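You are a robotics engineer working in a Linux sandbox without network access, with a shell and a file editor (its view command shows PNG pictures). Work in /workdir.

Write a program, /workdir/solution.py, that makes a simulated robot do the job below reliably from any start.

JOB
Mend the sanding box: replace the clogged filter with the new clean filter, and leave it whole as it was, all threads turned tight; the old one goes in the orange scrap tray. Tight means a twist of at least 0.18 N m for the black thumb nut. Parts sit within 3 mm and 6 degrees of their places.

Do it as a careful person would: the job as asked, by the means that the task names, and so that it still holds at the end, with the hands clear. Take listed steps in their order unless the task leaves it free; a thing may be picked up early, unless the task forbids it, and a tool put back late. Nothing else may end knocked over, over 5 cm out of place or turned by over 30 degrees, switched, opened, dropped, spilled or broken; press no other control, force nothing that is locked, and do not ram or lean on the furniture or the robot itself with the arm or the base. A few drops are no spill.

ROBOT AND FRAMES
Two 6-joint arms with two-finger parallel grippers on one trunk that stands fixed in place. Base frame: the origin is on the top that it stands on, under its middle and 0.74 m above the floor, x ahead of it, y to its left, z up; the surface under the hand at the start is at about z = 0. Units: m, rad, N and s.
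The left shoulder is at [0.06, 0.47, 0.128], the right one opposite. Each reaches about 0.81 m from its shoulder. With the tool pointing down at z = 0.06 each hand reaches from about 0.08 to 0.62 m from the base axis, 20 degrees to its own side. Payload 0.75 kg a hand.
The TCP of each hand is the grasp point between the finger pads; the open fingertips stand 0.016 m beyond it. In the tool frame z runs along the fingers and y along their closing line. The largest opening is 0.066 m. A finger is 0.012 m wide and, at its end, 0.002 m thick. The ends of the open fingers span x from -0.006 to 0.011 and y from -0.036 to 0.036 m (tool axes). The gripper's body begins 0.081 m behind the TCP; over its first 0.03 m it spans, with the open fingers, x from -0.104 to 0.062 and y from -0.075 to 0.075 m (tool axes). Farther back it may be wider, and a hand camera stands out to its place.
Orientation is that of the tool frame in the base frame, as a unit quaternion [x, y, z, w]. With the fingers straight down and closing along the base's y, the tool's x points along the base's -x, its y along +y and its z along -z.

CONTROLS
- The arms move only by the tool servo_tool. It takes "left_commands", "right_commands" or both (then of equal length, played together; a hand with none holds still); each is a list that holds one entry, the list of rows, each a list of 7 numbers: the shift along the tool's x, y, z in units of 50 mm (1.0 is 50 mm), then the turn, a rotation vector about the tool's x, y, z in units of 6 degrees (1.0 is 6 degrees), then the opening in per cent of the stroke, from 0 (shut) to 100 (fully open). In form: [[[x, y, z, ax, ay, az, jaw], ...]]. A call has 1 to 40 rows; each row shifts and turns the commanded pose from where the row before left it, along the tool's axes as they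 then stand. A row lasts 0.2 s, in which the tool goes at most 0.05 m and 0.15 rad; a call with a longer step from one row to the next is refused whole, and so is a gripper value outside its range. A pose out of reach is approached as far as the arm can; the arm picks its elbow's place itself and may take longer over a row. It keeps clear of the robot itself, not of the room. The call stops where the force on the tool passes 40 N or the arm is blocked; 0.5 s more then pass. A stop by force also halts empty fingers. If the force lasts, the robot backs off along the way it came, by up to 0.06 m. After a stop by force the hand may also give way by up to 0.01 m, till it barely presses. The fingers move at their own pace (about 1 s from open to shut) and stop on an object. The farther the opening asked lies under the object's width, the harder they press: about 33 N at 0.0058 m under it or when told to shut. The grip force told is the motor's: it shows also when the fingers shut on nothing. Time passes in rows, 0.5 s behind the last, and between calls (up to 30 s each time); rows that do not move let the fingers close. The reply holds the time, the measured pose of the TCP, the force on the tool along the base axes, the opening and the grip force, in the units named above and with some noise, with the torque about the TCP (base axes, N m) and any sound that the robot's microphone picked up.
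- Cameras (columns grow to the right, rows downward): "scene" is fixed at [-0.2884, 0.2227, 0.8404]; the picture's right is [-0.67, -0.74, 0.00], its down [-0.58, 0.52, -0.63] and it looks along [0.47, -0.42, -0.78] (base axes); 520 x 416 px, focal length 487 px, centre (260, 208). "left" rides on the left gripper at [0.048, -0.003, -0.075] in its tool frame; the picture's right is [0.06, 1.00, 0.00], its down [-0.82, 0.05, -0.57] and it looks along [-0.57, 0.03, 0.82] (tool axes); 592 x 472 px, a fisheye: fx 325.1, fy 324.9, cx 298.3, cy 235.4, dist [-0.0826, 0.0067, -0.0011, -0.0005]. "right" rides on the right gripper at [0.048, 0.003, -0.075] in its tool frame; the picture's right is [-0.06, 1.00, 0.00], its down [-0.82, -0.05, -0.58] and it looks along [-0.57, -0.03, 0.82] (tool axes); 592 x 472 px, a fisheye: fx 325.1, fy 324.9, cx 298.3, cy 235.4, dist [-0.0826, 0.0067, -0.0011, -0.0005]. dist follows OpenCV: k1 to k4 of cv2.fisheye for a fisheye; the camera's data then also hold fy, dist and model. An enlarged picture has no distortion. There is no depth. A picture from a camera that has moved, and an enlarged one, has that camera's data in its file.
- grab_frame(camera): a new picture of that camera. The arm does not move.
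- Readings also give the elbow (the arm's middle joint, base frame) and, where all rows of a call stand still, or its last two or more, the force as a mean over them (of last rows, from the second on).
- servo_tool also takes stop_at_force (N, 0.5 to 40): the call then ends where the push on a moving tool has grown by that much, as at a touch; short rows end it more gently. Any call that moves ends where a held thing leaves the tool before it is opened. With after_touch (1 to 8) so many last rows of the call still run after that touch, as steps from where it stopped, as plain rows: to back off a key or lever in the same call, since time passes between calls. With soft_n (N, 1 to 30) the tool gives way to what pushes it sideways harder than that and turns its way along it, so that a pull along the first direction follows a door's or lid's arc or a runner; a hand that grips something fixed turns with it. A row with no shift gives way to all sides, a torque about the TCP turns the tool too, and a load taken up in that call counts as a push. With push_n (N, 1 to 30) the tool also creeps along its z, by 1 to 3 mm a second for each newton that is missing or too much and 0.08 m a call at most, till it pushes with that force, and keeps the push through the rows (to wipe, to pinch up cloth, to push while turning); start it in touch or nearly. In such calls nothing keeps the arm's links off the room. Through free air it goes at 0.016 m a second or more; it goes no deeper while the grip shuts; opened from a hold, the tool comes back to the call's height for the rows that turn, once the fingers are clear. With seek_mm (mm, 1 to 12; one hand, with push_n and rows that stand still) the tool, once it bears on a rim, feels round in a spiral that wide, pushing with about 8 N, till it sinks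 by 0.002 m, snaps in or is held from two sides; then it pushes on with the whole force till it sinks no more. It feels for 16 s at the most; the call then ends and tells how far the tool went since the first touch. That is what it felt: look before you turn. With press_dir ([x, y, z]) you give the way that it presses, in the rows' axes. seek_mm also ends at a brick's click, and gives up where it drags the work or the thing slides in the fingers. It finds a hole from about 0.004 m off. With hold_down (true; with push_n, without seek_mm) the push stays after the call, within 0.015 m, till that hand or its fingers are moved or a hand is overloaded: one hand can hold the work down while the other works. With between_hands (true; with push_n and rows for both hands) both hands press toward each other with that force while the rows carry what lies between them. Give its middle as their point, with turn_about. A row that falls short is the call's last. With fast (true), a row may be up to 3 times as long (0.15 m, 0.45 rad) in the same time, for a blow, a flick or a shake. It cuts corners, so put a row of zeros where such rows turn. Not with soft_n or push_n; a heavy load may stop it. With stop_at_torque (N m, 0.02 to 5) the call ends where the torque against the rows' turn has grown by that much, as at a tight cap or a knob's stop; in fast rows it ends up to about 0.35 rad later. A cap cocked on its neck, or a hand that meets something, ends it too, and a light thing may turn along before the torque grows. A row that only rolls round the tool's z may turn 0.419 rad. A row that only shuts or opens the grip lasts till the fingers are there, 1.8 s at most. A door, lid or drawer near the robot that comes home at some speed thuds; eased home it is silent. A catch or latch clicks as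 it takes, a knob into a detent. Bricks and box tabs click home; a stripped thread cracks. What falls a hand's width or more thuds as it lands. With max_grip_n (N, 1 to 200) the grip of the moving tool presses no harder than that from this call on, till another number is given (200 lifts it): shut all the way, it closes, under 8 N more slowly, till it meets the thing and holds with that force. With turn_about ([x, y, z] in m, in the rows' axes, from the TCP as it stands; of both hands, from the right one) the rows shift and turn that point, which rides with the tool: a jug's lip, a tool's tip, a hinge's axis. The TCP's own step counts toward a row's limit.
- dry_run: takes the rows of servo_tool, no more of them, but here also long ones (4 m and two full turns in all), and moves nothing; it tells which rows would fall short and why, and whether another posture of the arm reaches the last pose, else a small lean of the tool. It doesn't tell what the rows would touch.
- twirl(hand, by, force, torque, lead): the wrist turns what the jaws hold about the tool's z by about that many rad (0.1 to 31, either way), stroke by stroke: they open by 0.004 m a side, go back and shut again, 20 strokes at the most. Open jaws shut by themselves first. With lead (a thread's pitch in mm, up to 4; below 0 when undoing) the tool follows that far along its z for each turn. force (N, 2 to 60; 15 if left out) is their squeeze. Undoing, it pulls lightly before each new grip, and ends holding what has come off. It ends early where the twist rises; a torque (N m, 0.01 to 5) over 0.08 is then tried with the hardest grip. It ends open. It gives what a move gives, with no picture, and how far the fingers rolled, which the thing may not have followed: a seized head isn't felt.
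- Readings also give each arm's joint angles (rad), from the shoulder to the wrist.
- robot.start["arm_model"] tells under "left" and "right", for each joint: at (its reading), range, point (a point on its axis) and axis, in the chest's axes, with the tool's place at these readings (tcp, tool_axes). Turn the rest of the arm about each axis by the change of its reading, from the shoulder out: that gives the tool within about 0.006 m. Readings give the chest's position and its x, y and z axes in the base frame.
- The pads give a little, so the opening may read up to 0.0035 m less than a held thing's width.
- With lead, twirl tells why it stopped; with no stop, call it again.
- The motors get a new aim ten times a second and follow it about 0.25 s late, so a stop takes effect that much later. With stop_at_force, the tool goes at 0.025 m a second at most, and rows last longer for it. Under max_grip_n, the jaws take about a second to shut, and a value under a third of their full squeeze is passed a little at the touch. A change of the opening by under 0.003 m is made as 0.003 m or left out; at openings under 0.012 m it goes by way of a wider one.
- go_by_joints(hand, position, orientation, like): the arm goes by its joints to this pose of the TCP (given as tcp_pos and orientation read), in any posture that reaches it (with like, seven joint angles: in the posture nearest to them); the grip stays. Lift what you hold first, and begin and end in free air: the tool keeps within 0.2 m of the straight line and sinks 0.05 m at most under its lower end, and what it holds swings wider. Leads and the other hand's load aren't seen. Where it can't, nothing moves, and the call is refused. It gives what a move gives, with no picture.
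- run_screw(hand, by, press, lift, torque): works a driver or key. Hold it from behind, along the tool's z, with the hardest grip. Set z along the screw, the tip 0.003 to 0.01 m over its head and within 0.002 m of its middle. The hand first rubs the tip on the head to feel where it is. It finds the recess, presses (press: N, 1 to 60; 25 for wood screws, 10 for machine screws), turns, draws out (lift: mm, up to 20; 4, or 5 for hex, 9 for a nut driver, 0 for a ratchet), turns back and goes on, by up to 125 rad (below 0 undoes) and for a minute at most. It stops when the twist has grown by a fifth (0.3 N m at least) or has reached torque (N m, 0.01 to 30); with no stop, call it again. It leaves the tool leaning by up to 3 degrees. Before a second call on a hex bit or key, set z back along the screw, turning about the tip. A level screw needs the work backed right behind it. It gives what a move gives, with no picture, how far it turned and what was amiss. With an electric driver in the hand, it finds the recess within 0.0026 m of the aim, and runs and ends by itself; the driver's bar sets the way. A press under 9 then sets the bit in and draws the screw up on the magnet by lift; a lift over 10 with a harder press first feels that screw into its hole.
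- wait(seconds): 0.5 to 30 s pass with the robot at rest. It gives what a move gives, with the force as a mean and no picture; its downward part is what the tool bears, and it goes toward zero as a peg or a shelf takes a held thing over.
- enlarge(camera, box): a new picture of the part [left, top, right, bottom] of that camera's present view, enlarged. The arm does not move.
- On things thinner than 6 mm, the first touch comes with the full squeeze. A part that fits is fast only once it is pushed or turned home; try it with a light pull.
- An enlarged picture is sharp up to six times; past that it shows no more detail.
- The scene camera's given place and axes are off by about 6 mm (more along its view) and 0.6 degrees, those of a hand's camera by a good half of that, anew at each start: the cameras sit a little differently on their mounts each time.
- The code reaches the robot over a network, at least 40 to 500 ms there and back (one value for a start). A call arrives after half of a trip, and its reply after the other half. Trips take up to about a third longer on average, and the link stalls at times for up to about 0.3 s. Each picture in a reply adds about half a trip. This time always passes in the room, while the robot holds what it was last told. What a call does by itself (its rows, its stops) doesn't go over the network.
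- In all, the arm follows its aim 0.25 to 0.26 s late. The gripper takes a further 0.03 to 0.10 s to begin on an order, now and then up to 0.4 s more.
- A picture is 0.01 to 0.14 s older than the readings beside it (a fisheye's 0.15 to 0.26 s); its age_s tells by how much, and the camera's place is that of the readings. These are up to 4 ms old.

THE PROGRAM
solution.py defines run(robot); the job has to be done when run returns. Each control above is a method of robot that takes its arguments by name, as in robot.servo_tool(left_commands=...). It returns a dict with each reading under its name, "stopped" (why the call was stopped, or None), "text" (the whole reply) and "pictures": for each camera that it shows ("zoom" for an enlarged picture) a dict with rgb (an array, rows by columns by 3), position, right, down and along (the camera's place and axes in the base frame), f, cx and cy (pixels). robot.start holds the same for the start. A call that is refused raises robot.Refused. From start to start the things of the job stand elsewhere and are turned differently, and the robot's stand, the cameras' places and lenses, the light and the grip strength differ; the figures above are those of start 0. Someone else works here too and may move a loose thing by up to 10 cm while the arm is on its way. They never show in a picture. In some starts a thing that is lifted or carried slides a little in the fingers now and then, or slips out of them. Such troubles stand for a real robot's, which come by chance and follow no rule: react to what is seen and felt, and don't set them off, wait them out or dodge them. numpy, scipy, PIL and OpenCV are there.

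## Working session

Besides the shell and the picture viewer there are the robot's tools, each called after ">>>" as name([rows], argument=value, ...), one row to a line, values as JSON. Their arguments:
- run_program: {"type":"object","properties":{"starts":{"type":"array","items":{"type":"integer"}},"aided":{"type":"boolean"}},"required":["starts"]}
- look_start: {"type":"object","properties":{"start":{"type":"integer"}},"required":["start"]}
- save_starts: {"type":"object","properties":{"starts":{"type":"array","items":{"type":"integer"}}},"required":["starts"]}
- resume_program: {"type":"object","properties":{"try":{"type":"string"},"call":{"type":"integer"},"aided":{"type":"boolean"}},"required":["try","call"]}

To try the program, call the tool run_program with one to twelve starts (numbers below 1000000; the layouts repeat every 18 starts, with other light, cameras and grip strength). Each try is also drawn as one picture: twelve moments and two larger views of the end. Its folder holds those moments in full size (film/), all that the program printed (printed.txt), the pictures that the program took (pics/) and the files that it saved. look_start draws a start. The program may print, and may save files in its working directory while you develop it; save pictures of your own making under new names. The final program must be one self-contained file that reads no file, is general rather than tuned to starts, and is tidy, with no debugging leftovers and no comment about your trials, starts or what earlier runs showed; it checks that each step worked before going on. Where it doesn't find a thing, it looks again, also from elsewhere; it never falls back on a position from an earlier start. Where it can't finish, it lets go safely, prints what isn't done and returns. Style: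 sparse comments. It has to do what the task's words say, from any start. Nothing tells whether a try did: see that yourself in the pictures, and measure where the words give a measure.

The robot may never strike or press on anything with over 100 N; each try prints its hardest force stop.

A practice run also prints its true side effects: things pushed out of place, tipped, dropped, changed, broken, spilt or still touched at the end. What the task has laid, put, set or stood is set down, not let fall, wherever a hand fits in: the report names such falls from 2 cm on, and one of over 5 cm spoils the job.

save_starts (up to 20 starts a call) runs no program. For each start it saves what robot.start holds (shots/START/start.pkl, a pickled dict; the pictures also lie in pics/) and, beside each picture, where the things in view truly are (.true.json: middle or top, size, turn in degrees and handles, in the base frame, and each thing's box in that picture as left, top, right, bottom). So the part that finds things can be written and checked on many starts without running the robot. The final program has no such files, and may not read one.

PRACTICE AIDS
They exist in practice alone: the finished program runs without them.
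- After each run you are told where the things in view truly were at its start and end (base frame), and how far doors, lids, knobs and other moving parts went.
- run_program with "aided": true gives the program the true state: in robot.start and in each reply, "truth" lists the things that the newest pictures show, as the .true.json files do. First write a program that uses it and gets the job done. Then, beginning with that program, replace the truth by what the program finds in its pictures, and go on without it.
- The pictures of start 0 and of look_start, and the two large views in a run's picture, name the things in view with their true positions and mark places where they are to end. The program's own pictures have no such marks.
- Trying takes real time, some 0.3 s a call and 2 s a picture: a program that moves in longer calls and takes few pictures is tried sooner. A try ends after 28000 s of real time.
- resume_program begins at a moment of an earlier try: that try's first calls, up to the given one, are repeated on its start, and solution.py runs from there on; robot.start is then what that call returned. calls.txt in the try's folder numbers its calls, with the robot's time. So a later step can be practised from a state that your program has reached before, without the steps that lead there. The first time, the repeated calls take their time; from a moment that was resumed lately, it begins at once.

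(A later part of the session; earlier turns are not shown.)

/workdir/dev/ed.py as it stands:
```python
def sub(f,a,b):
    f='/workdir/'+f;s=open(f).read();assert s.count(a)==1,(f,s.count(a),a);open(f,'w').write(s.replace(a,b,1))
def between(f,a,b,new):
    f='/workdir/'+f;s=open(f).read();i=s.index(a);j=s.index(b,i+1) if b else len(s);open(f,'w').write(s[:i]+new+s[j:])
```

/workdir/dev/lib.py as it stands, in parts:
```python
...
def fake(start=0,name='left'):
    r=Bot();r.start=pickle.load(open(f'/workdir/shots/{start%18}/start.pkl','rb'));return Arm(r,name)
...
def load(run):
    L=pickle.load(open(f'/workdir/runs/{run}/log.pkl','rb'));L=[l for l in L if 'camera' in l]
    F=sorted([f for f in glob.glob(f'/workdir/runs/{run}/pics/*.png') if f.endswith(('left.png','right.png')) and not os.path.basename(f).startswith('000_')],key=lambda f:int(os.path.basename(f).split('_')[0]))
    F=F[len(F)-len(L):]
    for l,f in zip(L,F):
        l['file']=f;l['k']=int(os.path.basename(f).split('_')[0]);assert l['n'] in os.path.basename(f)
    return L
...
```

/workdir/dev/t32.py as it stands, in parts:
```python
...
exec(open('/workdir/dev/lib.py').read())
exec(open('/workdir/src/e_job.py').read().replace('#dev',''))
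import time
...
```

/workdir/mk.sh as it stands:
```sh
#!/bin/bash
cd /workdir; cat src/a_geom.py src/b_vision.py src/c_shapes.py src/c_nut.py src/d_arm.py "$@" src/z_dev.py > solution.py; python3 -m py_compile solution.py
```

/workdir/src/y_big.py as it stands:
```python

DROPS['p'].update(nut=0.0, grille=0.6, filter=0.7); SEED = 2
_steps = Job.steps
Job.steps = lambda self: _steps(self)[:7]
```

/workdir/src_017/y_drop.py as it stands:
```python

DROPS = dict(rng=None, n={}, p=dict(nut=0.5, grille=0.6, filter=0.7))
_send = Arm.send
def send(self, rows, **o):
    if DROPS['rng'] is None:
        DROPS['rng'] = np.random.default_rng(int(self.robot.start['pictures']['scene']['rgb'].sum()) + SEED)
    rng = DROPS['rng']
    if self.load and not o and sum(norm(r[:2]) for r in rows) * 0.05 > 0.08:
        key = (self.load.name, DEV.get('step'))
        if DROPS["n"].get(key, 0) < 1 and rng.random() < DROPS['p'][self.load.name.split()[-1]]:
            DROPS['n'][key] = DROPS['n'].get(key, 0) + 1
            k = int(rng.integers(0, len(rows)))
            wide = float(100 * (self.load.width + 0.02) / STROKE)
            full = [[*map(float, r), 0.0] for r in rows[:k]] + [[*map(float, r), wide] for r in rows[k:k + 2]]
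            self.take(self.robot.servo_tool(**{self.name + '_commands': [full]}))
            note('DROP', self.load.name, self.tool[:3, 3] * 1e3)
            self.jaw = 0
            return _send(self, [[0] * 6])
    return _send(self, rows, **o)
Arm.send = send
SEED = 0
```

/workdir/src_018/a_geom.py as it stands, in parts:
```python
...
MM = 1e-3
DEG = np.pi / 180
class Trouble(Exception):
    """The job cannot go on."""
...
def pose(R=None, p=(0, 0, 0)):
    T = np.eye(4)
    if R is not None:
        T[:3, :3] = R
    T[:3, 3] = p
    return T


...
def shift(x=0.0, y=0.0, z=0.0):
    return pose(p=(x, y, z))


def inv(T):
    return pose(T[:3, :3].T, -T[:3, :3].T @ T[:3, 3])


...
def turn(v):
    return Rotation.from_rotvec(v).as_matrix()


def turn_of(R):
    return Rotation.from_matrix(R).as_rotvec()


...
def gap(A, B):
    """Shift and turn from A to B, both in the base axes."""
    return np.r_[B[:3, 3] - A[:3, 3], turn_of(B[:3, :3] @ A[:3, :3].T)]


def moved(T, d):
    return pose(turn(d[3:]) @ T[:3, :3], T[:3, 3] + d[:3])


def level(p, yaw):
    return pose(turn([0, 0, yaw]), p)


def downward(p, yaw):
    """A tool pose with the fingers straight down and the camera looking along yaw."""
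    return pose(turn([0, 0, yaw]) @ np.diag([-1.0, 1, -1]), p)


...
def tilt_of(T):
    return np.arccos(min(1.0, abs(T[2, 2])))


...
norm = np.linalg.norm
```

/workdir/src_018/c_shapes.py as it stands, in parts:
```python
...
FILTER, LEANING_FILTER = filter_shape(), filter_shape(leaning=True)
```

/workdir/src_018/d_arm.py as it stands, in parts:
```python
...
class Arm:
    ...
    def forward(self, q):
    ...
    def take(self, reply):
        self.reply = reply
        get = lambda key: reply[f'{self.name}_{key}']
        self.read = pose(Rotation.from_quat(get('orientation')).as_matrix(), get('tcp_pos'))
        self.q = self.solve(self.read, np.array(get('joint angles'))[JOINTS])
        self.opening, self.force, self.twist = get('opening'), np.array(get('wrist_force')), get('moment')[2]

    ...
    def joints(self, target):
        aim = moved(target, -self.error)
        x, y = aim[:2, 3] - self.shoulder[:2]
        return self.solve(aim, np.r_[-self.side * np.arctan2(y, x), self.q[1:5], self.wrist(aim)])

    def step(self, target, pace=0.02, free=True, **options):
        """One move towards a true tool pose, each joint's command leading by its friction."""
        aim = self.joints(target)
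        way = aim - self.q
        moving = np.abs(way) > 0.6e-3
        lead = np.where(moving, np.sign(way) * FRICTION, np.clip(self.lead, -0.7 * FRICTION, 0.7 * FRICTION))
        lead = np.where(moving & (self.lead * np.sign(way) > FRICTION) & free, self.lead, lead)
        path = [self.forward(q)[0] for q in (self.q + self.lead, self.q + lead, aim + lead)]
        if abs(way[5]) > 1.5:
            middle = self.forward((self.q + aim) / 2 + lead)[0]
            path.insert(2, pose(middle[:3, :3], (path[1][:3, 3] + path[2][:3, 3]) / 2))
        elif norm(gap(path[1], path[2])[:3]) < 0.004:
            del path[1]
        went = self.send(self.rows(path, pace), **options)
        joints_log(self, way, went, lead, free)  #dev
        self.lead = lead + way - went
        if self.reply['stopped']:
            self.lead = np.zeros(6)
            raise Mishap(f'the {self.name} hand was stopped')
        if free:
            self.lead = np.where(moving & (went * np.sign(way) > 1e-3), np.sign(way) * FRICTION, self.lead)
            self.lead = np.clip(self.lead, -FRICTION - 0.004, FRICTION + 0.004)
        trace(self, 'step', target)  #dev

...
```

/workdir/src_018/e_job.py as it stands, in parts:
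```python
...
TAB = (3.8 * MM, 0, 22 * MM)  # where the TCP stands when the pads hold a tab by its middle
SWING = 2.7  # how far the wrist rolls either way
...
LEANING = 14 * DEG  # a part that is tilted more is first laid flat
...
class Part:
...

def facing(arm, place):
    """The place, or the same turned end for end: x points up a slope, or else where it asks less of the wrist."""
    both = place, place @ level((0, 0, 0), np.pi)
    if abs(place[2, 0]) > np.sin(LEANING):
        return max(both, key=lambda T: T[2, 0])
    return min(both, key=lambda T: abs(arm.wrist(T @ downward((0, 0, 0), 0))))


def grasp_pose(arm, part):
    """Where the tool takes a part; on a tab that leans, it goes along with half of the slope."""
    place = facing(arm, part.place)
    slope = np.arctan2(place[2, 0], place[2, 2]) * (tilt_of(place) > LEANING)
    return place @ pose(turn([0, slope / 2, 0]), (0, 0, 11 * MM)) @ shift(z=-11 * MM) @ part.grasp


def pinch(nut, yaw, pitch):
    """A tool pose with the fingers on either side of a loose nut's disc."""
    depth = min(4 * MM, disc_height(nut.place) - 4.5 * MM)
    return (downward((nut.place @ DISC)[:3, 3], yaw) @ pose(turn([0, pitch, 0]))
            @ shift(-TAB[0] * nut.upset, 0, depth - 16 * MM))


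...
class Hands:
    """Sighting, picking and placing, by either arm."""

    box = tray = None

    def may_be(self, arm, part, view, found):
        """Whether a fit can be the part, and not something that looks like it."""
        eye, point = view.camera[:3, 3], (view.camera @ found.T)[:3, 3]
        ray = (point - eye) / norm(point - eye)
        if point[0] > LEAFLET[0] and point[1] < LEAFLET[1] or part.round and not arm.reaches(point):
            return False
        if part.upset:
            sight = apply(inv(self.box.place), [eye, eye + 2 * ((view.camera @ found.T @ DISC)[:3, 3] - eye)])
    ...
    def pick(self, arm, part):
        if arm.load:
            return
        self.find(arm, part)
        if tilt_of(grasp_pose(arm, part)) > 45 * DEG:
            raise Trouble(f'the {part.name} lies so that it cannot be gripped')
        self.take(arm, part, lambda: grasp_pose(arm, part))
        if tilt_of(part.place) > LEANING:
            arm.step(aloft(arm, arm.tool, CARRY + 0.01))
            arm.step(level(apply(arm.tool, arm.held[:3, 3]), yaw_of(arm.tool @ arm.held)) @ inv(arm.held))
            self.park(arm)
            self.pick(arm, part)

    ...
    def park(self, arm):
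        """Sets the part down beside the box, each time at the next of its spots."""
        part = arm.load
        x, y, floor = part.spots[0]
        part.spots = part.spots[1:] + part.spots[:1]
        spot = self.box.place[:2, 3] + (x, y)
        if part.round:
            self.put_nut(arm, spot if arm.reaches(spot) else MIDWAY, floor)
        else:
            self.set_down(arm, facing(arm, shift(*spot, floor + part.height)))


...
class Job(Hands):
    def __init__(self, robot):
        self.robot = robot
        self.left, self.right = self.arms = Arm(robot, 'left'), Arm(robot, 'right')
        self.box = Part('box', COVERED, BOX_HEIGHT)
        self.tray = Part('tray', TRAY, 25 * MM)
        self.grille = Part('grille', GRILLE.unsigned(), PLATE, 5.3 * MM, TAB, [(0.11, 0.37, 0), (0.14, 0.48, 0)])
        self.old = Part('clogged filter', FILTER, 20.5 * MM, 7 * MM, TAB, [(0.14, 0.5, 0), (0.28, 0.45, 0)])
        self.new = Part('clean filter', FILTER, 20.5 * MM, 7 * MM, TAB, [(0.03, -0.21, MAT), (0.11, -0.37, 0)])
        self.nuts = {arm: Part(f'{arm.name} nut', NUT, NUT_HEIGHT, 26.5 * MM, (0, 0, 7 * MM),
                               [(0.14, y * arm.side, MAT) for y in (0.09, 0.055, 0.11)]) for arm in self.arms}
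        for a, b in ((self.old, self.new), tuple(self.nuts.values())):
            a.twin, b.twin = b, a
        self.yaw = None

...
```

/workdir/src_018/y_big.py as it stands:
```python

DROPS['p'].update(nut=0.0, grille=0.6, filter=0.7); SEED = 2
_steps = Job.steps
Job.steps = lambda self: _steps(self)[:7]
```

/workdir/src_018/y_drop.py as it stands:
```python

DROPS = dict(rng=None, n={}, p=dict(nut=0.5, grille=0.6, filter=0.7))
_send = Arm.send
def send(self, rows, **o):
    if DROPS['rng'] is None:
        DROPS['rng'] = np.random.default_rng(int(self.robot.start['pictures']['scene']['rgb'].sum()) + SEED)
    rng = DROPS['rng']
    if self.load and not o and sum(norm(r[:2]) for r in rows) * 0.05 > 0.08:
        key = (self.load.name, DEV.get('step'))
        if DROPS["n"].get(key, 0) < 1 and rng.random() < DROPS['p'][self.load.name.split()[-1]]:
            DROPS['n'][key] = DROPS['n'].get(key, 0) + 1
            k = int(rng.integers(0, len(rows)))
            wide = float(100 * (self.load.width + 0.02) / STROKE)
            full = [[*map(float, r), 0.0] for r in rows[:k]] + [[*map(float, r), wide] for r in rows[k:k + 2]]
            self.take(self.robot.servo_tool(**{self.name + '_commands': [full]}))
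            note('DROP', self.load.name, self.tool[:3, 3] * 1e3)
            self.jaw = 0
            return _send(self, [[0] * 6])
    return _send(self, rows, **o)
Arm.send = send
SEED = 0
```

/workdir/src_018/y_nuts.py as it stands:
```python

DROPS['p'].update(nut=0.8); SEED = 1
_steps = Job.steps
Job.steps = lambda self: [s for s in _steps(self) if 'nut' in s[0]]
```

View /tmp/m.png

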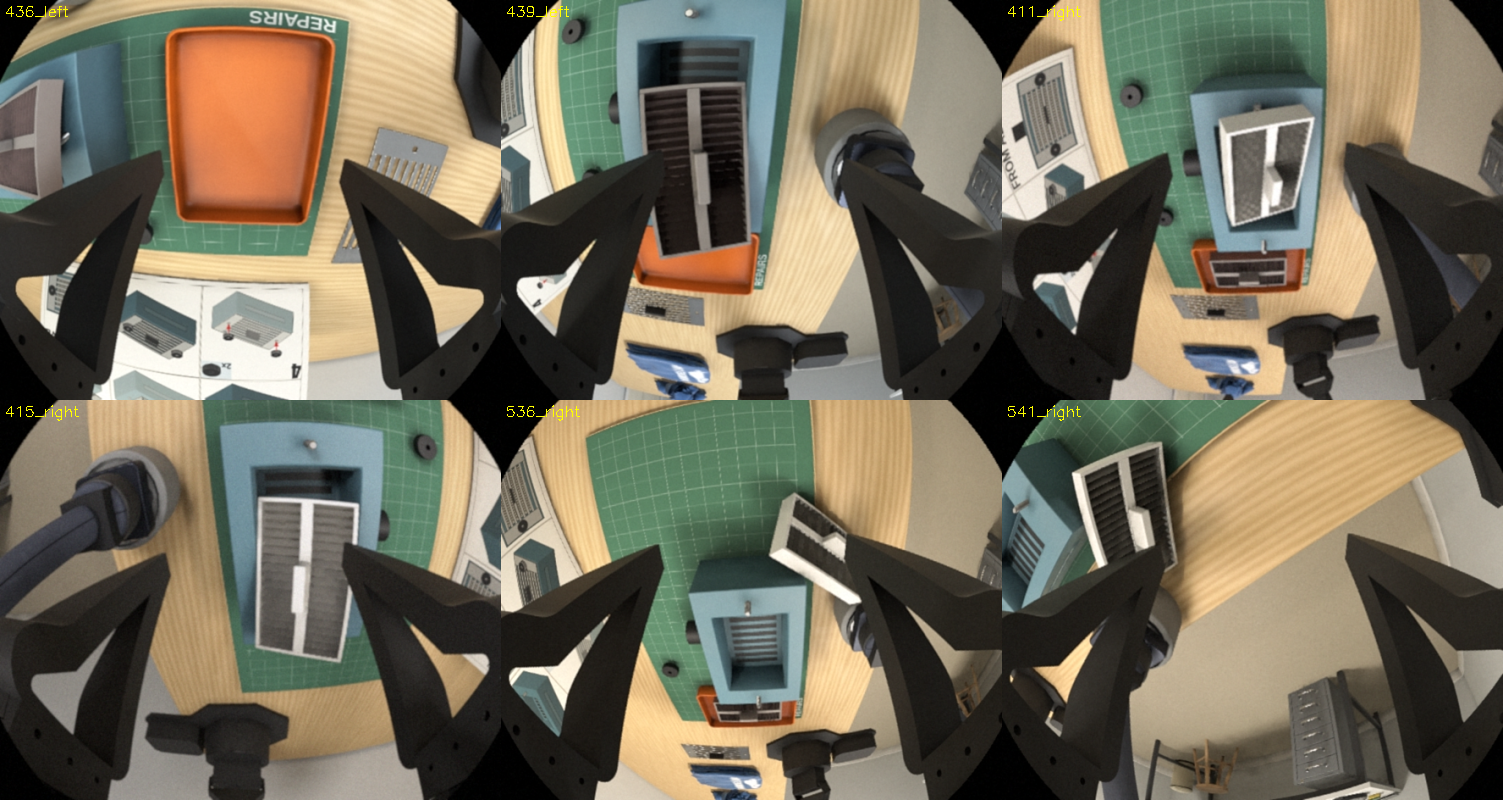

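```bash
cd /workdir; python3 - <<'E'
exec(open('dev/ed.py').read())
f='src/e_job.py'
between(f,'def facing(','def pinch(','''def both_ways(place):
    return place, place @ level((0, 0, 0), np.pi)


def facing(arm, place):
    """The place, or the same turned end for end: x points up a slope, or else where it asks less of the wrist."""
    wrist = lambda T: abs(arm.wrist(T @ downward((0, 0, 0), 0)))
    uphill = [T for T in both_ways(place) if T[2, 0] > np.sin(LEANING) and wrist(T) < SWING]
    return min(uphill or both_ways(place), key=wrist)


def tab_grasp(arm, part):
    """The tool's pose in a part's frame; on a tab that leans, it goes along with a share of the slope."""
    place = facing(arm, part.place)
    if tilt_of(place) < LEANING:
        return inv(part.place) @ place @ part.grasp
    tool = lambda askew: place @ pose(turn([*askew, 0]), (0, 0, 11 * MM)) @ shift(z=-11 * MM) @ part.grasp
    askews = np.array([(roll, pitch) for roll in range(-20, 21, 5) for pitch in range(-35, 36, 5)]) * DEG
    for askew in sorted(askews, key=lambda askew: norm([2.5 * askew[0], askew[1], tilt_of(tool(askew))])):
        if tilt_of(tool(askew)) < 48 * DEG and all(arm.attains(tool(askew) @ shift(z=z)) for z in (0, -0.045)):
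            return inv(part.place) @ tool(askew)
    raise Trouble(f'the {part.name} lies so that it cannot be gripped')


''')
sub(f,'''        if tilt_of(grasp_pose(arm, part)) > 45 * DEG:
            raise Trouble(f'the {part.name} lies so that it cannot be gripped')
        self.take(arm, part, lambda: grasp_pose(arm, part))
''','''        grasp = tab_grasp(arm, part)
        self.take(arm, part, lambda: part.place @ grasp)
''')
sub(f,'''        place = facing(arm, part.place)
        if part.round and not part.upset:
''','''        place = min(both_ways(part.place), key=lambda T: T[:3, 0] @ arm.tool[:3, 0])
        if part.round and not part.upset:
''')
sub(f,'''        """Sets the part down beside the box, each time at the next of its spots."""
        part = arm.load
        x, y, floor = part.spots[0]
        part.spots = part.spots[1:] + part.spots[:1]
        spot = self.box.place[:2, 3] + (x, y)
''','''        """Sets the part down beside the box, each time at the next of its spots that is free."""
        part = arm.load
        taken = [other.place[:2, 3] for other in self.parts if other is not part and other.place is not None]
        for x, y, floor in list(part.spots):
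            part.spots.append(part.spots.pop(0))
            spot = self.box.place[:2, 3] + (x, y)
            if all(norm(spot - other) > (0.04 if part.round else 0.1) for other in taken):
                break
''')
sub(f,'[(0.14, 0.5, 0), (0.28, 0.45, 0)]','[(0.14, 0.5, 0), (0.3, 0.45, 0)]')
sub(f,'''        for a, b in ((self.old, self.new), tuple''','''        self.parts = self.grille, self.old, self.new, *self.nuts.values()
        for a, b in ((self.old, self.new), tuple''')
sub(f,'''    box = tray = None
''','''    box = tray = parts = None
''')
sub('src/d_arm.py','''    def step(self, target, pace=0.02''','''    def attains(self, target):
        """Whether the joints reach a pose with room to spare."""
        q = self.joints(target)
        spare = np.minimum(q - self.limits[:, 0], self.limits[:, 1] - q).min()
        return spare > 0.2 and norm(gap(moved(self.forward(q)[0], self.error), target)) < MM

    def step(self, target, pace=0.02''')
E
cat > dev/t33.py <<'E'
exec(open('/workdir/dev/lib.py').read())
exec(open('/workdir/src/e_job.py').read())
import time
for d in sorted(glob.glob('/workdir/runs/01[589]_start*')):
    run=os.path.basename(d);last=None
    for l in load(run):
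        if l.get('part') in ('grille','clean filter','clogged filter') and l.get('share',0)>0.6 and tilt_of(l['found'])>LEANING:
            if last is not None and norm(last-l['found'][:3,3])<0.03: continue
            last=l['found'][:3,3]
            a=fake(0,l['n']);a.q=np.array([1.1,0.682,0.457,0,2.016,0]);a.q=a.joints(downward(last+[0,0,0.1],-a.side*np.pi/2))
            p=Part(l['part'],FILTER,0.02,0.007,TAB);p.place=l['found'];t0=time.time()
            try:
                g=tab_grasp(a,p);T=p.place@g;pl=facing(a,p.place)
                print(run,l['n'],l['part'],last*1e3,'slope %.0f bank %.0f'%(np.arcsin(pl[2,0])/DEG,np.arcsin(pl[2,1])/DEG),'askew',turn_of((inv(pl)@T@inv(p.grasp))[:3,:3])[:2]/DEG,'tilt %.0f'%(tilt_of(T)/DEG),a.joints(T@shift(z=-0.045)),'%.1fs'%(time.time()-t0))
            except Trouble as e: print(run,l['part'],last,e,'%.1fs'%(time.time()-t0))
E
python3 dev/t33.py
```

```text
015_start1 right clean filter [ 166.81 -149.     68.04] slope 31 bank 22 askew [-5. 15.] tilt 25 [ 1.02 -0.29  2.28  0.39  0.85 -0.17] 0.0s
015_start1 left grille [197.81 127.7   76.29] slope 22 bank -7 askew [ 0. 10.] tilt 14 [ 1.07 -0.08  1.98  0.18  1.06 -0.24] 0.0s
015_start27 left grille [210.79 111.9   65.88] slope -2 bank -35 askew [5. 0.] tilt 30 [ 0.83  0.21  1.75  0.53  1.34 -0.3 ] 0.0s
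015_start27 left grille [319.94 143.64  21.22] slope -6 bank -15 askew [ 0. -5.] tilt 15 [ 0.76  0.38  1.55  0.24  1.34 -0.43] 0.0s
018_start1 right clean filter [ 141.36 -130.02   70.48] slope 61 bank 0 askew [ 0. 30.] tilt 31 [ 1.18 -0.36  2.39  0.35  0.63 -0.63] 0.0s
018_start10 left grille [200.45 124.94  52.85] slope 9 bank -29 askew [5. 5.] tilt 24 [ 0.89  0.02  2.    0.48  1.07 -0.17] 0.0s
018_start15 left grille [244.1  250.58  22.  ] slope 0 bank -24 askew [5. 0.] tilt 19 [ 0.58 -0.22  2.35  0.38  0.92  0.15] 0.0s
018_start29 left grille [245.33 267.82  18.95] slope -1 bank -20 askew [5. 0.] tilt 15 [ 0.58 -0.2   2.33  0.31  0.98  0.16] 0.0s
018_start33 left grille [206.36 119.37  54.26] slope 10 bank -28 askew [5. 5.] tilt 24 [ 0.9   0.04  1.97  0.46  1.08 -0.19] 0.0s
018_start4 right clean filter [ 157.4  -197.76   66.12] slope 46 bank -1 askew [-0. 25.] tilt 21 [ 0.91 -0.33  2.3   0.39  1.04 -1.4 ] 0.0s
019_start11 right clean filter [164.94 -66.24 100.89] slope -17 bank -21 askew [  5. -10.] tilt 17 [ 1.5   0.31  1.4  -0.28  1.55 -0.03] 0.0s
019_start13 left clogged filter [184.09 192.1   45.12] slope 0 bank -18 askew [ 5. -0.] tilt 13 [ 1.01 -0.24  2.26  0.18  0.96  0.78] 0.0s
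019_start13 right clean filter [  64.46 -106.54   44.76] slope -9 bank -54 askew [10. -5.] tilt 45 [ 2.07 -0.09  2.39 -1.06  0.85  0.24] 0.0s
019_start15 left grille [196.22 118.58  59.21] slope 8 bank -34 askew [5. 5.] tilt 29 [ 0.85  0.06  1.97  0.56  1.14 -0.32] 0.0s
019_start16 left grille [185.41  50.55  83.72] slope 26 bank -17 askew [ 0. 15.] tilt 21 [ 1.09  0.1   1.77  0.35  1.08 -0.15] 0.0s
019_start20 left clogged filter [146.81 -25.24 104.4 ] slope -16 bank 20 askew [ -5. -10.] tilt 16 [ 1.53  0.69  0.76 -0.26  1.81 -0.05] 0.0s
019_start6 left grille [213.06 249.3   28.16] slope 12 bank -8 askew [-0.  5.] tilt 11 [ 0.81 -0.27  2.34  0.19  0.98 -0.27] 0.0s
019_start8 left clogged filter [148.81 -19.39 104.44] slope -16 bank 19 askew [ -5. -10.] tilt 16 [ 1.53  0.66  0.81 -0.26  1.78 -0.04] 0.0s
```

```bash
cd /workdir; ./mk.sh src/e_job.py && python3 dev/mock.py | tail -2; ./mk.sh src/e_job.py src/y_drop.py src/y_big.py; rm -rf src_019; cp -r src src_019
```

```text
570 779 r twist 0.4 []
The sanding box is mended.
```

>>> run_program(starts=[8,11,20,13,21,23,25,34], aided=true)

```text
start 8: the program ran to its end; ended at 949 s after 628 calls; force stops 0; side effects: none; picture: runs/020_start8/film.png
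truly, at the start (base frame, m): clean filter middle [0.138, -0.323, 0.03], turned -50.0 degrees; slatted grille middle [0.16, -0.045, 0.095], turned -90.0 degrees; black thumb nut middle [0.16, 0.033, 0.094], turned -90.0 degrees; black thumb nut middle [0.16, -0.123, 0.094], turned -90.0 degrees; clogged filter middle [0.16, -0.045, 0.062], turned -90.0 degrees; scrap tray top [0.185, 0.155, 0.014], turned -90.0 degrees; sanding box middle [0.175, -0.045, 0.056], turned -90.0 degrees; sanding box leaflet middle [0.491, 0.037, 0.133], turned -91.0 degrees; repair board middle [0.21, -0.045, 0.005], turned -90.0 degrees; orange scrap tray middle [0.185, 0.155, 0.023], turned -90.0 degrees
truly, at the end (base frame, m): clean filter middle [0.16, -0.045, 0.062], turned -90.0 degrees; slatted grille middle [0.16, -0.044, 0.095], turned -90.0 degrees; black thumb nut middle [0.301, 0.045, 0.018], turned -147.0 degrees; black thumb nut middle [0.304, -0.135, 0.018], turned -143.0 degrees; clogged filter middle [0.183, 0.156, 0.034], turned -1.0 degrees; scrap tray top [0.185, 0.155, 0.014], turned -90.0 degrees; orange scrap tray middle [0.185, 0.155, 0.023], turned -90.0 degrees; sanding box middle [0.175, -0.045, 0.056], turned -90.0 degrees; repair board middle [0.21, -0.045, 0.005], turned -90.0 degrees; sanding box leaflet middle [0.491, 0.037, 0.133], turned -91.0 degrees
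Trying again: the grille slipped out of the fingers.
Trying again: the clean filter slipped out of the fingers.
Trying again: the grille slipped out of the fingers.
The sanding box is mended.

start 11: the program ran to its end; ended at 642 s after 487 calls; force stops 0; side effects: none; picture: runs/020_start11/film.png
truly, at the start (base frame, m): clean filter middle [0.126, -0.231, 0.03], turned 24.0 degrees; slatted grille middle [0.16, -0.045, 0.095], turned -90.0 degrees; black thumb nut middle [0.16, 0.033, 0.094], turned -90.0 degrees; black thumb nut middle [0.16, -0.123, 0.094], turned -90.0 degrees; clogged filter middle [0.16, -0.045, 0.062], turned -90.0 degrees; scrap tray top [0.185, 0.155, 0.014], turned -90.0 degrees; sanding box leaflet middle [0.496, -0.017, 0.133], turned -92.0 degrees; orange scrap tray middle [0.185, 0.155, 0.023], turned -90.0 degrees; sanding box middle [0.175, -0.045, 0.056], turned -90.0 degrees; repair board middle [0.21, -0.045, 0.005], turned -90.0 degrees
truly, at the end (base frame, m): clean filter middle [0.16, -0.045, 0.062], turned 90.0 degrees; slatted grille middle [0.161, -0.046, 0.095], turned -90.0 degrees; black thumb nut middle [0.302, 0.045, 0.018], turned -145.0 degrees; black thumb nut middle [0.304, -0.133, 0.018], turned -142.0 degrees; clogged filter middle [0.187, 0.159, 0.034], turned 2.0 degrees; scrap tray top [0.185, 0.155, 0.014], turned -90.0 degrees; orange scrap tray middle [0.185, 0.155, 0.023], turned -90.0 degrees; sanding box middle [0.175, -0.045, 0.056], turned -90.0 degrees; repair board middle [0.21, -0.045, 0.005], turned -90.0 degrees; sanding box leaflet middle [0.496, -0.017, 0.133], turned -92.0 degrees
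Trying again: the clogged filter slipped out of the fingers.
The sanding box is mended.

start 20: the program ran to its end; ended at 930 s after 654 calls; force stops 0; side effects: none; picture: runs/020_start20/film.png
truly, at the start (base frame, m): clean filter middle [0.095, -0.295, 0.03], turned -145.0 degrees; slatted grille middle [0.16, -0.045, 0.095], turned -90.0 degrees; black thumb nut middle [0.16, 0.033, 0.094], turned -90.0 degrees; black thumb nut middle [0.16, -0.123, 0.094], turned -90.0 degrees; clogged filter middle [0.16, -0.045, 0.062], turned -90.0 degrees; scrap tray top [0.185, 0.155, 0.014], turned -90.0 degrees; folded blue t-shirt middle [0.31, 0.653, 0.031], turned -89.0 degrees; folded blue t-shirt middle [0.313, 0.657, 0.01], turned -91.0 degrees; sanding box leaflet middle [0.52, -0.134, 0.133], turned -102.0 degrees; sanding box middle [0.175, -0.045, 0.056], turned -90.0 degrees; repair board middle [0.21, -0.045, 0.005], turned -90.0 degrees; orange scrap tray middle [0.185, 0.155, 0.023], turned -90.0 degrees
truly, at the end (base frame, m): clean filter middle [0.16, -0.045, 0.062], turned -89.0 degrees; slatted grille middle [0.161, -0.046, 0.095], turned -90.0 degrees; black thumb nut middle [0.299, 0.047, 0.018], turned -145.0 degrees; black thumb nut middle [0.298, -0.137, 0.018], turned -140.0 degrees; clogged filter middle [0.183, 0.153, 0.034], turned 0.0 degrees; scrap tray top [0.185, 0.155, 0.014], turned -90.0 degrees; orange scrap tray middle [0.185, 0.155, 0.023], turned -90.0 degrees; sanding box middle [0.175, -0.045, 0.056], turned -90.0 degrees; sanding box leaflet middle [0.52, -0.134, 0.133], turned -102.0 degrees; repair board middle [0.21, -0.045, 0.005], turned -90.0 degrees; folded blue t-shirt middle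 [0.31, 0.653, 0.031], turned -89.0 degrees
Trying again: the clean filter slipped out of the fingers.
Trying again: the grille slipped out of the fingers.
The sanding box is mended.

start 13: the program ran to its end; ended at 926 s after 571 calls; force stops 0; side effects: sander filter old was dropped, not set down; picture: runs/020_start13/film.png
truly, at the start (base frame, m): clean filter middle [0.077, -0.198, 0.029], turned -26.0 degrees; slatted grille middle [0.16, 0.005, 0.095], turned -90.0 degrees; black thumb nut middle [0.16, 0.083, 0.094], turned -90.0 degrees; black thumb nut middle [0.16, -0.073, 0.094], turned -90.0 degrees; clogged filter middle [0.16, 0.005, 0.062], turned -90.0 degrees; scrap tray top [0.185, 0.205, 0.014], turned -90.0 degrees; sanding box leaflet middle [0.502, -0.101, 0.133], turned -79.0 degrees; orange scrap tray middle [0.185, 0.205, 0.023], turned -90.0 degrees; sanding box middle [0.175, 0.005, 0.056], turned -90.0 degrees; repair board middle [0.21, 0.005, 0.005], turned -90.0 degrees
truly, at the end (base frame, m): clean filter middle [0.16, 0.005, 0.062], turned -90.0 degrees; slatted grille middle [0.159, 0.006, 0.095], turned -90.0 degrees; black thumb nut middle [0.3, 0.098, 0.018], turned -151.0 degrees; black thumb nut middle [0.298, -0.085, 0.018], turned -141.0 degrees; clogged filter middle [0.184, 0.206, 0.034], turned 0.0 degrees; scrap tray top [0.185, 0.205, 0.014], turned -90.0 degrees; orange scrap tray middle [0.185, 0.205, 0.023], turned -90.0 degrees; sanding box leaflet middle [0.502, -0.101, 0.133], turned -79.0 degrees; sanding box middle [0.175, 0.005, 0.056], turned -90.0 degrees; repair board middle [0.21, 0.005, 0.005], turned -90.0 degrees; folded blue t-shirt middle [0.31, 0.703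, 0.031], turned -89.0 degrees; folded blue t-shirt middle [0.313, 0.707, 0.01], turned -91.0 degrees
Trying again: the clogged filter slipped out of the fingers.
Trying again: the clean filter slipped out of the fingers.
Trying again: the grille slipped out of the fingers.
The sanding box is mended.

start 21: the program ran to its end; ended at 934 s after 666 calls; force stops 0; side effects: none; picture: runs/020_start21/film.png
truly, at the start (base frame, m): clean filter middle [0.081, -0.223, 0.03], turned 176.0 degrees; slatted grille middle [0.16, -0.045, 0.095], turned -90.0 degrees; black thumb nut middle [0.16, 0.033, 0.094], turned -90.0 degrees; black thumb nut middle [0.16, -0.123, 0.094], turned -90.0 degrees; clogged filter middle [0.16, -0.045, 0.062], turned -90.0 degrees; scrap tray top [0.185, 0.155, 0.014], turned -90.0 degrees; sanding box middle [0.175, -0.045, 0.056], turned -90.0 degrees; repair board middle [0.21, -0.045, 0.005], turned -90.0 degrees; sanding box leaflet middle [0.509, 0.057, 0.133], turned -91.0 degrees; orange scrap tray middle [0.185, 0.155, 0.023], turned -90.0 degrees
truly, at the end (base frame, m): clean filter middle [0.161, -0.045, 0.062], turned 90.0 degrees; slatted grille middle [0.16, -0.044, 0.095], turned -90.0 degrees; black thumb nut middle [0.297, 0.045, 0.018], turned -140.0 degrees; black thumb nut middle [0.301, -0.135, 0.018], turned -137.0 degrees; clogged filter middle [0.186, 0.156, 0.034], turned 0.0 degrees; scrap tray top [0.185, 0.157, 0.014], turned -90.0 degrees; orange scrap tray middle [0.185, 0.157, 0.023], turned -90.0 degrees; sanding box middle [0.175, -0.045, 0.056], turned -90.0 degrees; repair board middle [0.21, -0.045, 0.005], turned -90.0 degrees; folded blue t-shirt middle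 [0.31, 0.653, 0.031], turned -89.0 degrees; folded blue t-shirt middle [0.313, 0.657, 0.01], turned -91.0 degrees; sanding box leaflet middle [0.509, 0.057, 0.133], turned -91.0 degrees
Trying again: the grille slipped out of the fingers.
Trying again: the clean filter slipped out of the fingers.
Trying again: lost sight of the grille.
Trying again: the grille slipped out of the fingers.
The sanding box is mended.

start 23: the program ran to its end; ended at 1060 s after 616 calls; force stops 0; side effects: none; picture: runs/020_start23/film.png
truly, at the start (base frame, m): clean filter middle [0.165, -0.328, 0.029], turned -48.0 degrees; slatted grille middle [0.16, -0.045, 0.095], turned -90.0 degrees; black thumb nut middle [0.16, 0.033, 0.094], turned -90.0 degrees; black thumb nut middle [0.16, -0.123, 0.094], turned -90.0 degrees; clogged filter middle [0.16, -0.045, 0.062], turned -90.0 degrees; scrap tray top [0.185, 0.155, 0.014], turned -90.0 degrees; sanding box leaflet middle [0.514, -0.126, 0.133], turned -80.0 degrees; sanding box middle [0.175, -0.045, 0.056], turned -90.0 degrees; repair board middle [0.21, -0.045, 0.005], turned -90.0 degrees; orange scrap tray middle [0.185, 0.155, 0.023], turned -90.0 degrees
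truly, at the end (base frame, m): clean filter middle [0.159, -0.045, 0.062], turned -90.0 degrees; slatted grille middle [0.16, -0.046, 0.095], turned -90.0 degrees; black thumb nut middle [0.3, 0.047, 0.018], turned -135.0 degrees; black thumb nut middle [0.296, -0.134, 0.018], turned -141.0 degrees; clogged filter middle [0.185, 0.153, 0.034], turned -1.0 degrees; scrap tray top [0.185, 0.156, 0.014], turned -90.0 degrees; orange scrap tray middle [0.185, 0.156, 0.023], turned -90.0 degrees; sanding box middle [0.175, -0.045, 0.056], turned -90.0 degrees; repair board middle [0.21, -0.045, 0.005], turned -90.0 degrees; sanding box leaflet middle [0.514, -0.126, 0.133], turned -80.0 degrees
Trying again: the grille slipped out of the fingers.
Trying again: the clogged filter slipped out of the fingers.
Trying again: the clean filter slipped out of the fingers.
The sanding box is mended.

start 25: the program ran to its end; ended at 759 s after 476 calls; force stops 0; side effects: none; picture: runs/020_start25/film.png
truly, at the start (base frame, m): clean filter middle [0.083, -0.286, 0.03], turned -15.0 degrees; slatted grille middle [0.16, -0.045, 0.095], turned -90.0 degrees; black thumb nut middle [0.16, 0.033, 0.094], turned -90.0 degrees; black thumb nut middle [0.16, -0.123, 0.094], turned -90.0 degrees; clogged filter middle [0.16, -0.045, 0.062], turned -90.0 degrees; scrap tray top [0.185, 0.155, 0.014], turned -90.0 degrees; sanding box middle [0.175, -0.045, 0.056], turned -90.0 degrees; repair board middle [0.21, -0.045, 0.005], turned -90.0 degrees; orange scrap tray middle [0.185, 0.155, 0.023], turned -90.0 degrees; sanding box leaflet middle [0.518, -0.08, 0.133], turned -81.0 degrees
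truly, at the end (base frame, m): clean filter middle [0.159, -0.045, 0.062], turned -90.0 degrees; slatted grille middle [0.16, -0.045, 0.095], turned -90.0 degrees; black thumb nut middle [0.302, 0.045, 0.018], turned -136.0 degrees; black thumb nut middle [0.3, -0.136, 0.018], turned -145.0 degrees; clogged filter middle [0.187, 0.154, 0.034], turned 0.0 degrees; scrap tray top [0.185, 0.156, 0.014], turned -90.0 degrees; orange scrap tray middle [0.185, 0.156, 0.023], turned -90.0 degrees; sanding box middle [0.175, -0.045, 0.056], turned -90.0 degrees; repair board middle [0.21, -0.045, 0.005], turned -90.0 degrees; sanding box leaflet middle [0.518, -0.08, 0.133], turned -81.0 degrees
Trying again: the clogged filter slipped out of the fingers.
The sanding box is mended.

start 34: the program ran to its end; ended at 741 s after 493 calls; force stops 0; side effects: sander filter old was dropped, not set down; picture: runs/020_start34/film.png
truly, at the start (base frame, m): clean filter middle [0.167, -0.268, 0.03], turned -44.0 degrees; slatted grille middle [0.16, -0.045, 0.095], turned -90.0 degrees; black thumb nut middle [0.16, 0.033, 0.094], turned -90.0 degrees; black thumb nut middle [0.16, -0.123, 0.094], turned -90.0 degrees; clogged filter middle [0.16, -0.045, 0.062], turned -90.0 degrees; scrap tray top [0.185, 0.155, 0.014], turned -90.0 degrees; sanding box leaflet middle [0.474, -0.086, 0.133], turned -92.0 degrees; orange scrap tray middle [0.185, 0.155, 0.023], turned -90.0 degrees; sanding box middle [0.175, -0.045, 0.056], turned -90.0 degrees; repair board middle [0.21, -0.045, 0.005], turned -90.0 degrees
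truly, at the end (base frame, m): clean filter middle [0.16, -0.045, 0.062], turned -90.0 degrees; slatted grille middle [0.161, -0.045, 0.095], turned -90.0 degrees; black thumb nut middle [0.299, 0.044, 0.018], turned -144.0 degrees; black thumb nut middle [0.3, -0.137, 0.018], turned -145.0 degrees; clogged filter middle [0.188, 0.154, 0.034], turned 1.0 degrees; scrap tray top [0.185, 0.155, 0.014], turned -90.0 degrees; orange scrap tray middle [0.185, 0.155, 0.023], turned -90.0 degrees; sanding box middle [0.175, -0.045, 0.056], turned -90.0 degrees; repair board middle [0.21, -0.045, 0.005], turned -90.0 degrees; sanding box leaflet middle [0.474, -0.086, 0.133], turned -92.0 degrees
Trying again: the clogged filter slipped out of the fingers.
The sanding box is mended.
```

```bash
cd /workdir; for d in runs/020_start*; do echo $d; awk '/DROP/{p=1; next} p&&/TRUE/&&!/tray/{sub(/ err.*TRUE/," TRUE"); print "   " $0; p=0}' $d/notes.txt | cut -c1-150; done; ./mk.sh src/e_job.py src/y_drop.py src/y_nuts.py
```

```text
runs/020_start11
   308 418 l sees clogged filter 0.86 312 [165.2  -28.85 105.32] 96.99 tilt 0.96 TRUE [([0.16, -0.03, 0.104], -83.0, 0)]
runs/020_start13
   311 505 l sees clogged filter 0.83 317 [183.08 188.79  35.53] 175.32 tilt 1.23 TRUE [([0.182, 0.191, 0.034], -6.0, 0)]
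   400 639 r sees clean filter 0.79 310 [  93.   -144.95   27.83] -41.0 tilt 0.82 TRUE [([0.1, -0.148, 0.03], -42.0, 0)]
   516 827 l sees grille 0.81 564 [228.55 255.18  37.12] 147.64 tilt 0.77 TRUE [([0.229, 0.256, 0.046], -33.0, 0)]
runs/020_start20
   379 543 r sees clean filter 0.87 316 [ 137.61 -188.95   36.49] 20.84 tilt 0.59 TRUE [([0.148, -0.194, 0.03], -159.0, 0)]
   531 748 l sees grille 0.75 572 [168.07  -6.49 100.25] 98.85 tilt 7.42 TRUE [([0.175, -0.006, 0.106], -81.0, 8)]
runs/020_start21
   283 400 l sees grille 0.89 554 [199.76 115.42  53.14] 131.2 tilt 29.34 TRUE [([0.205, 0.121, 0.062], -45.0, 30)]
   470 652 r sees clean filter 0.92 315 [  80.76 -224.7    32.64] 173.14 tilt 0.2 TRUE [([0.084, -0.223, 0.03], 174.0, 0)]
   612 846 l sees grille 0.79 573 [297.24 325.33   0.49] -9.11 tilt 2.9 TRUE [([0.293, 0.314, 0.011], -9.0, 0)]
runs/020_start23
   257 458 l sees grille 0.85 549 [200.08 109.05  60.24] 122.26 tilt 35.31 TRUE [([0.208, 0.115, 0.065], -55.0, 34)]
   380 670 l sees clogged filter 0.87 316 [218.37 147.05  44.87] 102.64 tilt 10.72 TRUE [([0.222, 0.149, 0.045], -78.0, 11)]
   471 823 r sees clean filter 0.92 315 [ 188.65 -212.55   32.11] 118.34 tilt 1.66 TRUE [([0.188, -0.22, 0.03], -61.0, 0)]
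runs/020_start25
   302 498 l sees clogged filter 0.91 316 [192.32 169.91  30.32] 168.42 tilt 0.3 TRUE [([0.187, 0.166, 0.034], -11.0, 0)]
runs/020_start34
   306 474 l sees clogged filter 0.9 316 [190.47 146.83  30.32] 169.2 tilt 0.72 TRUE [([0.189, 0.148, 0.034], -10.0, 0)]
runs/020_start8
   398 604 r sees clean filter 0.85 315 [ 178.49 -225.61   29.48] 118.64 tilt 1.67 TRUE [([0.168, -0.213, 0.03], -61.0, 0)]
   529 792 l sees grille 0.8 560 [249.   231.21  28.85] 159.79 tilt 29.52 TRUE [([0.252, 0.243, 0.034], -20.0, 28)]
```

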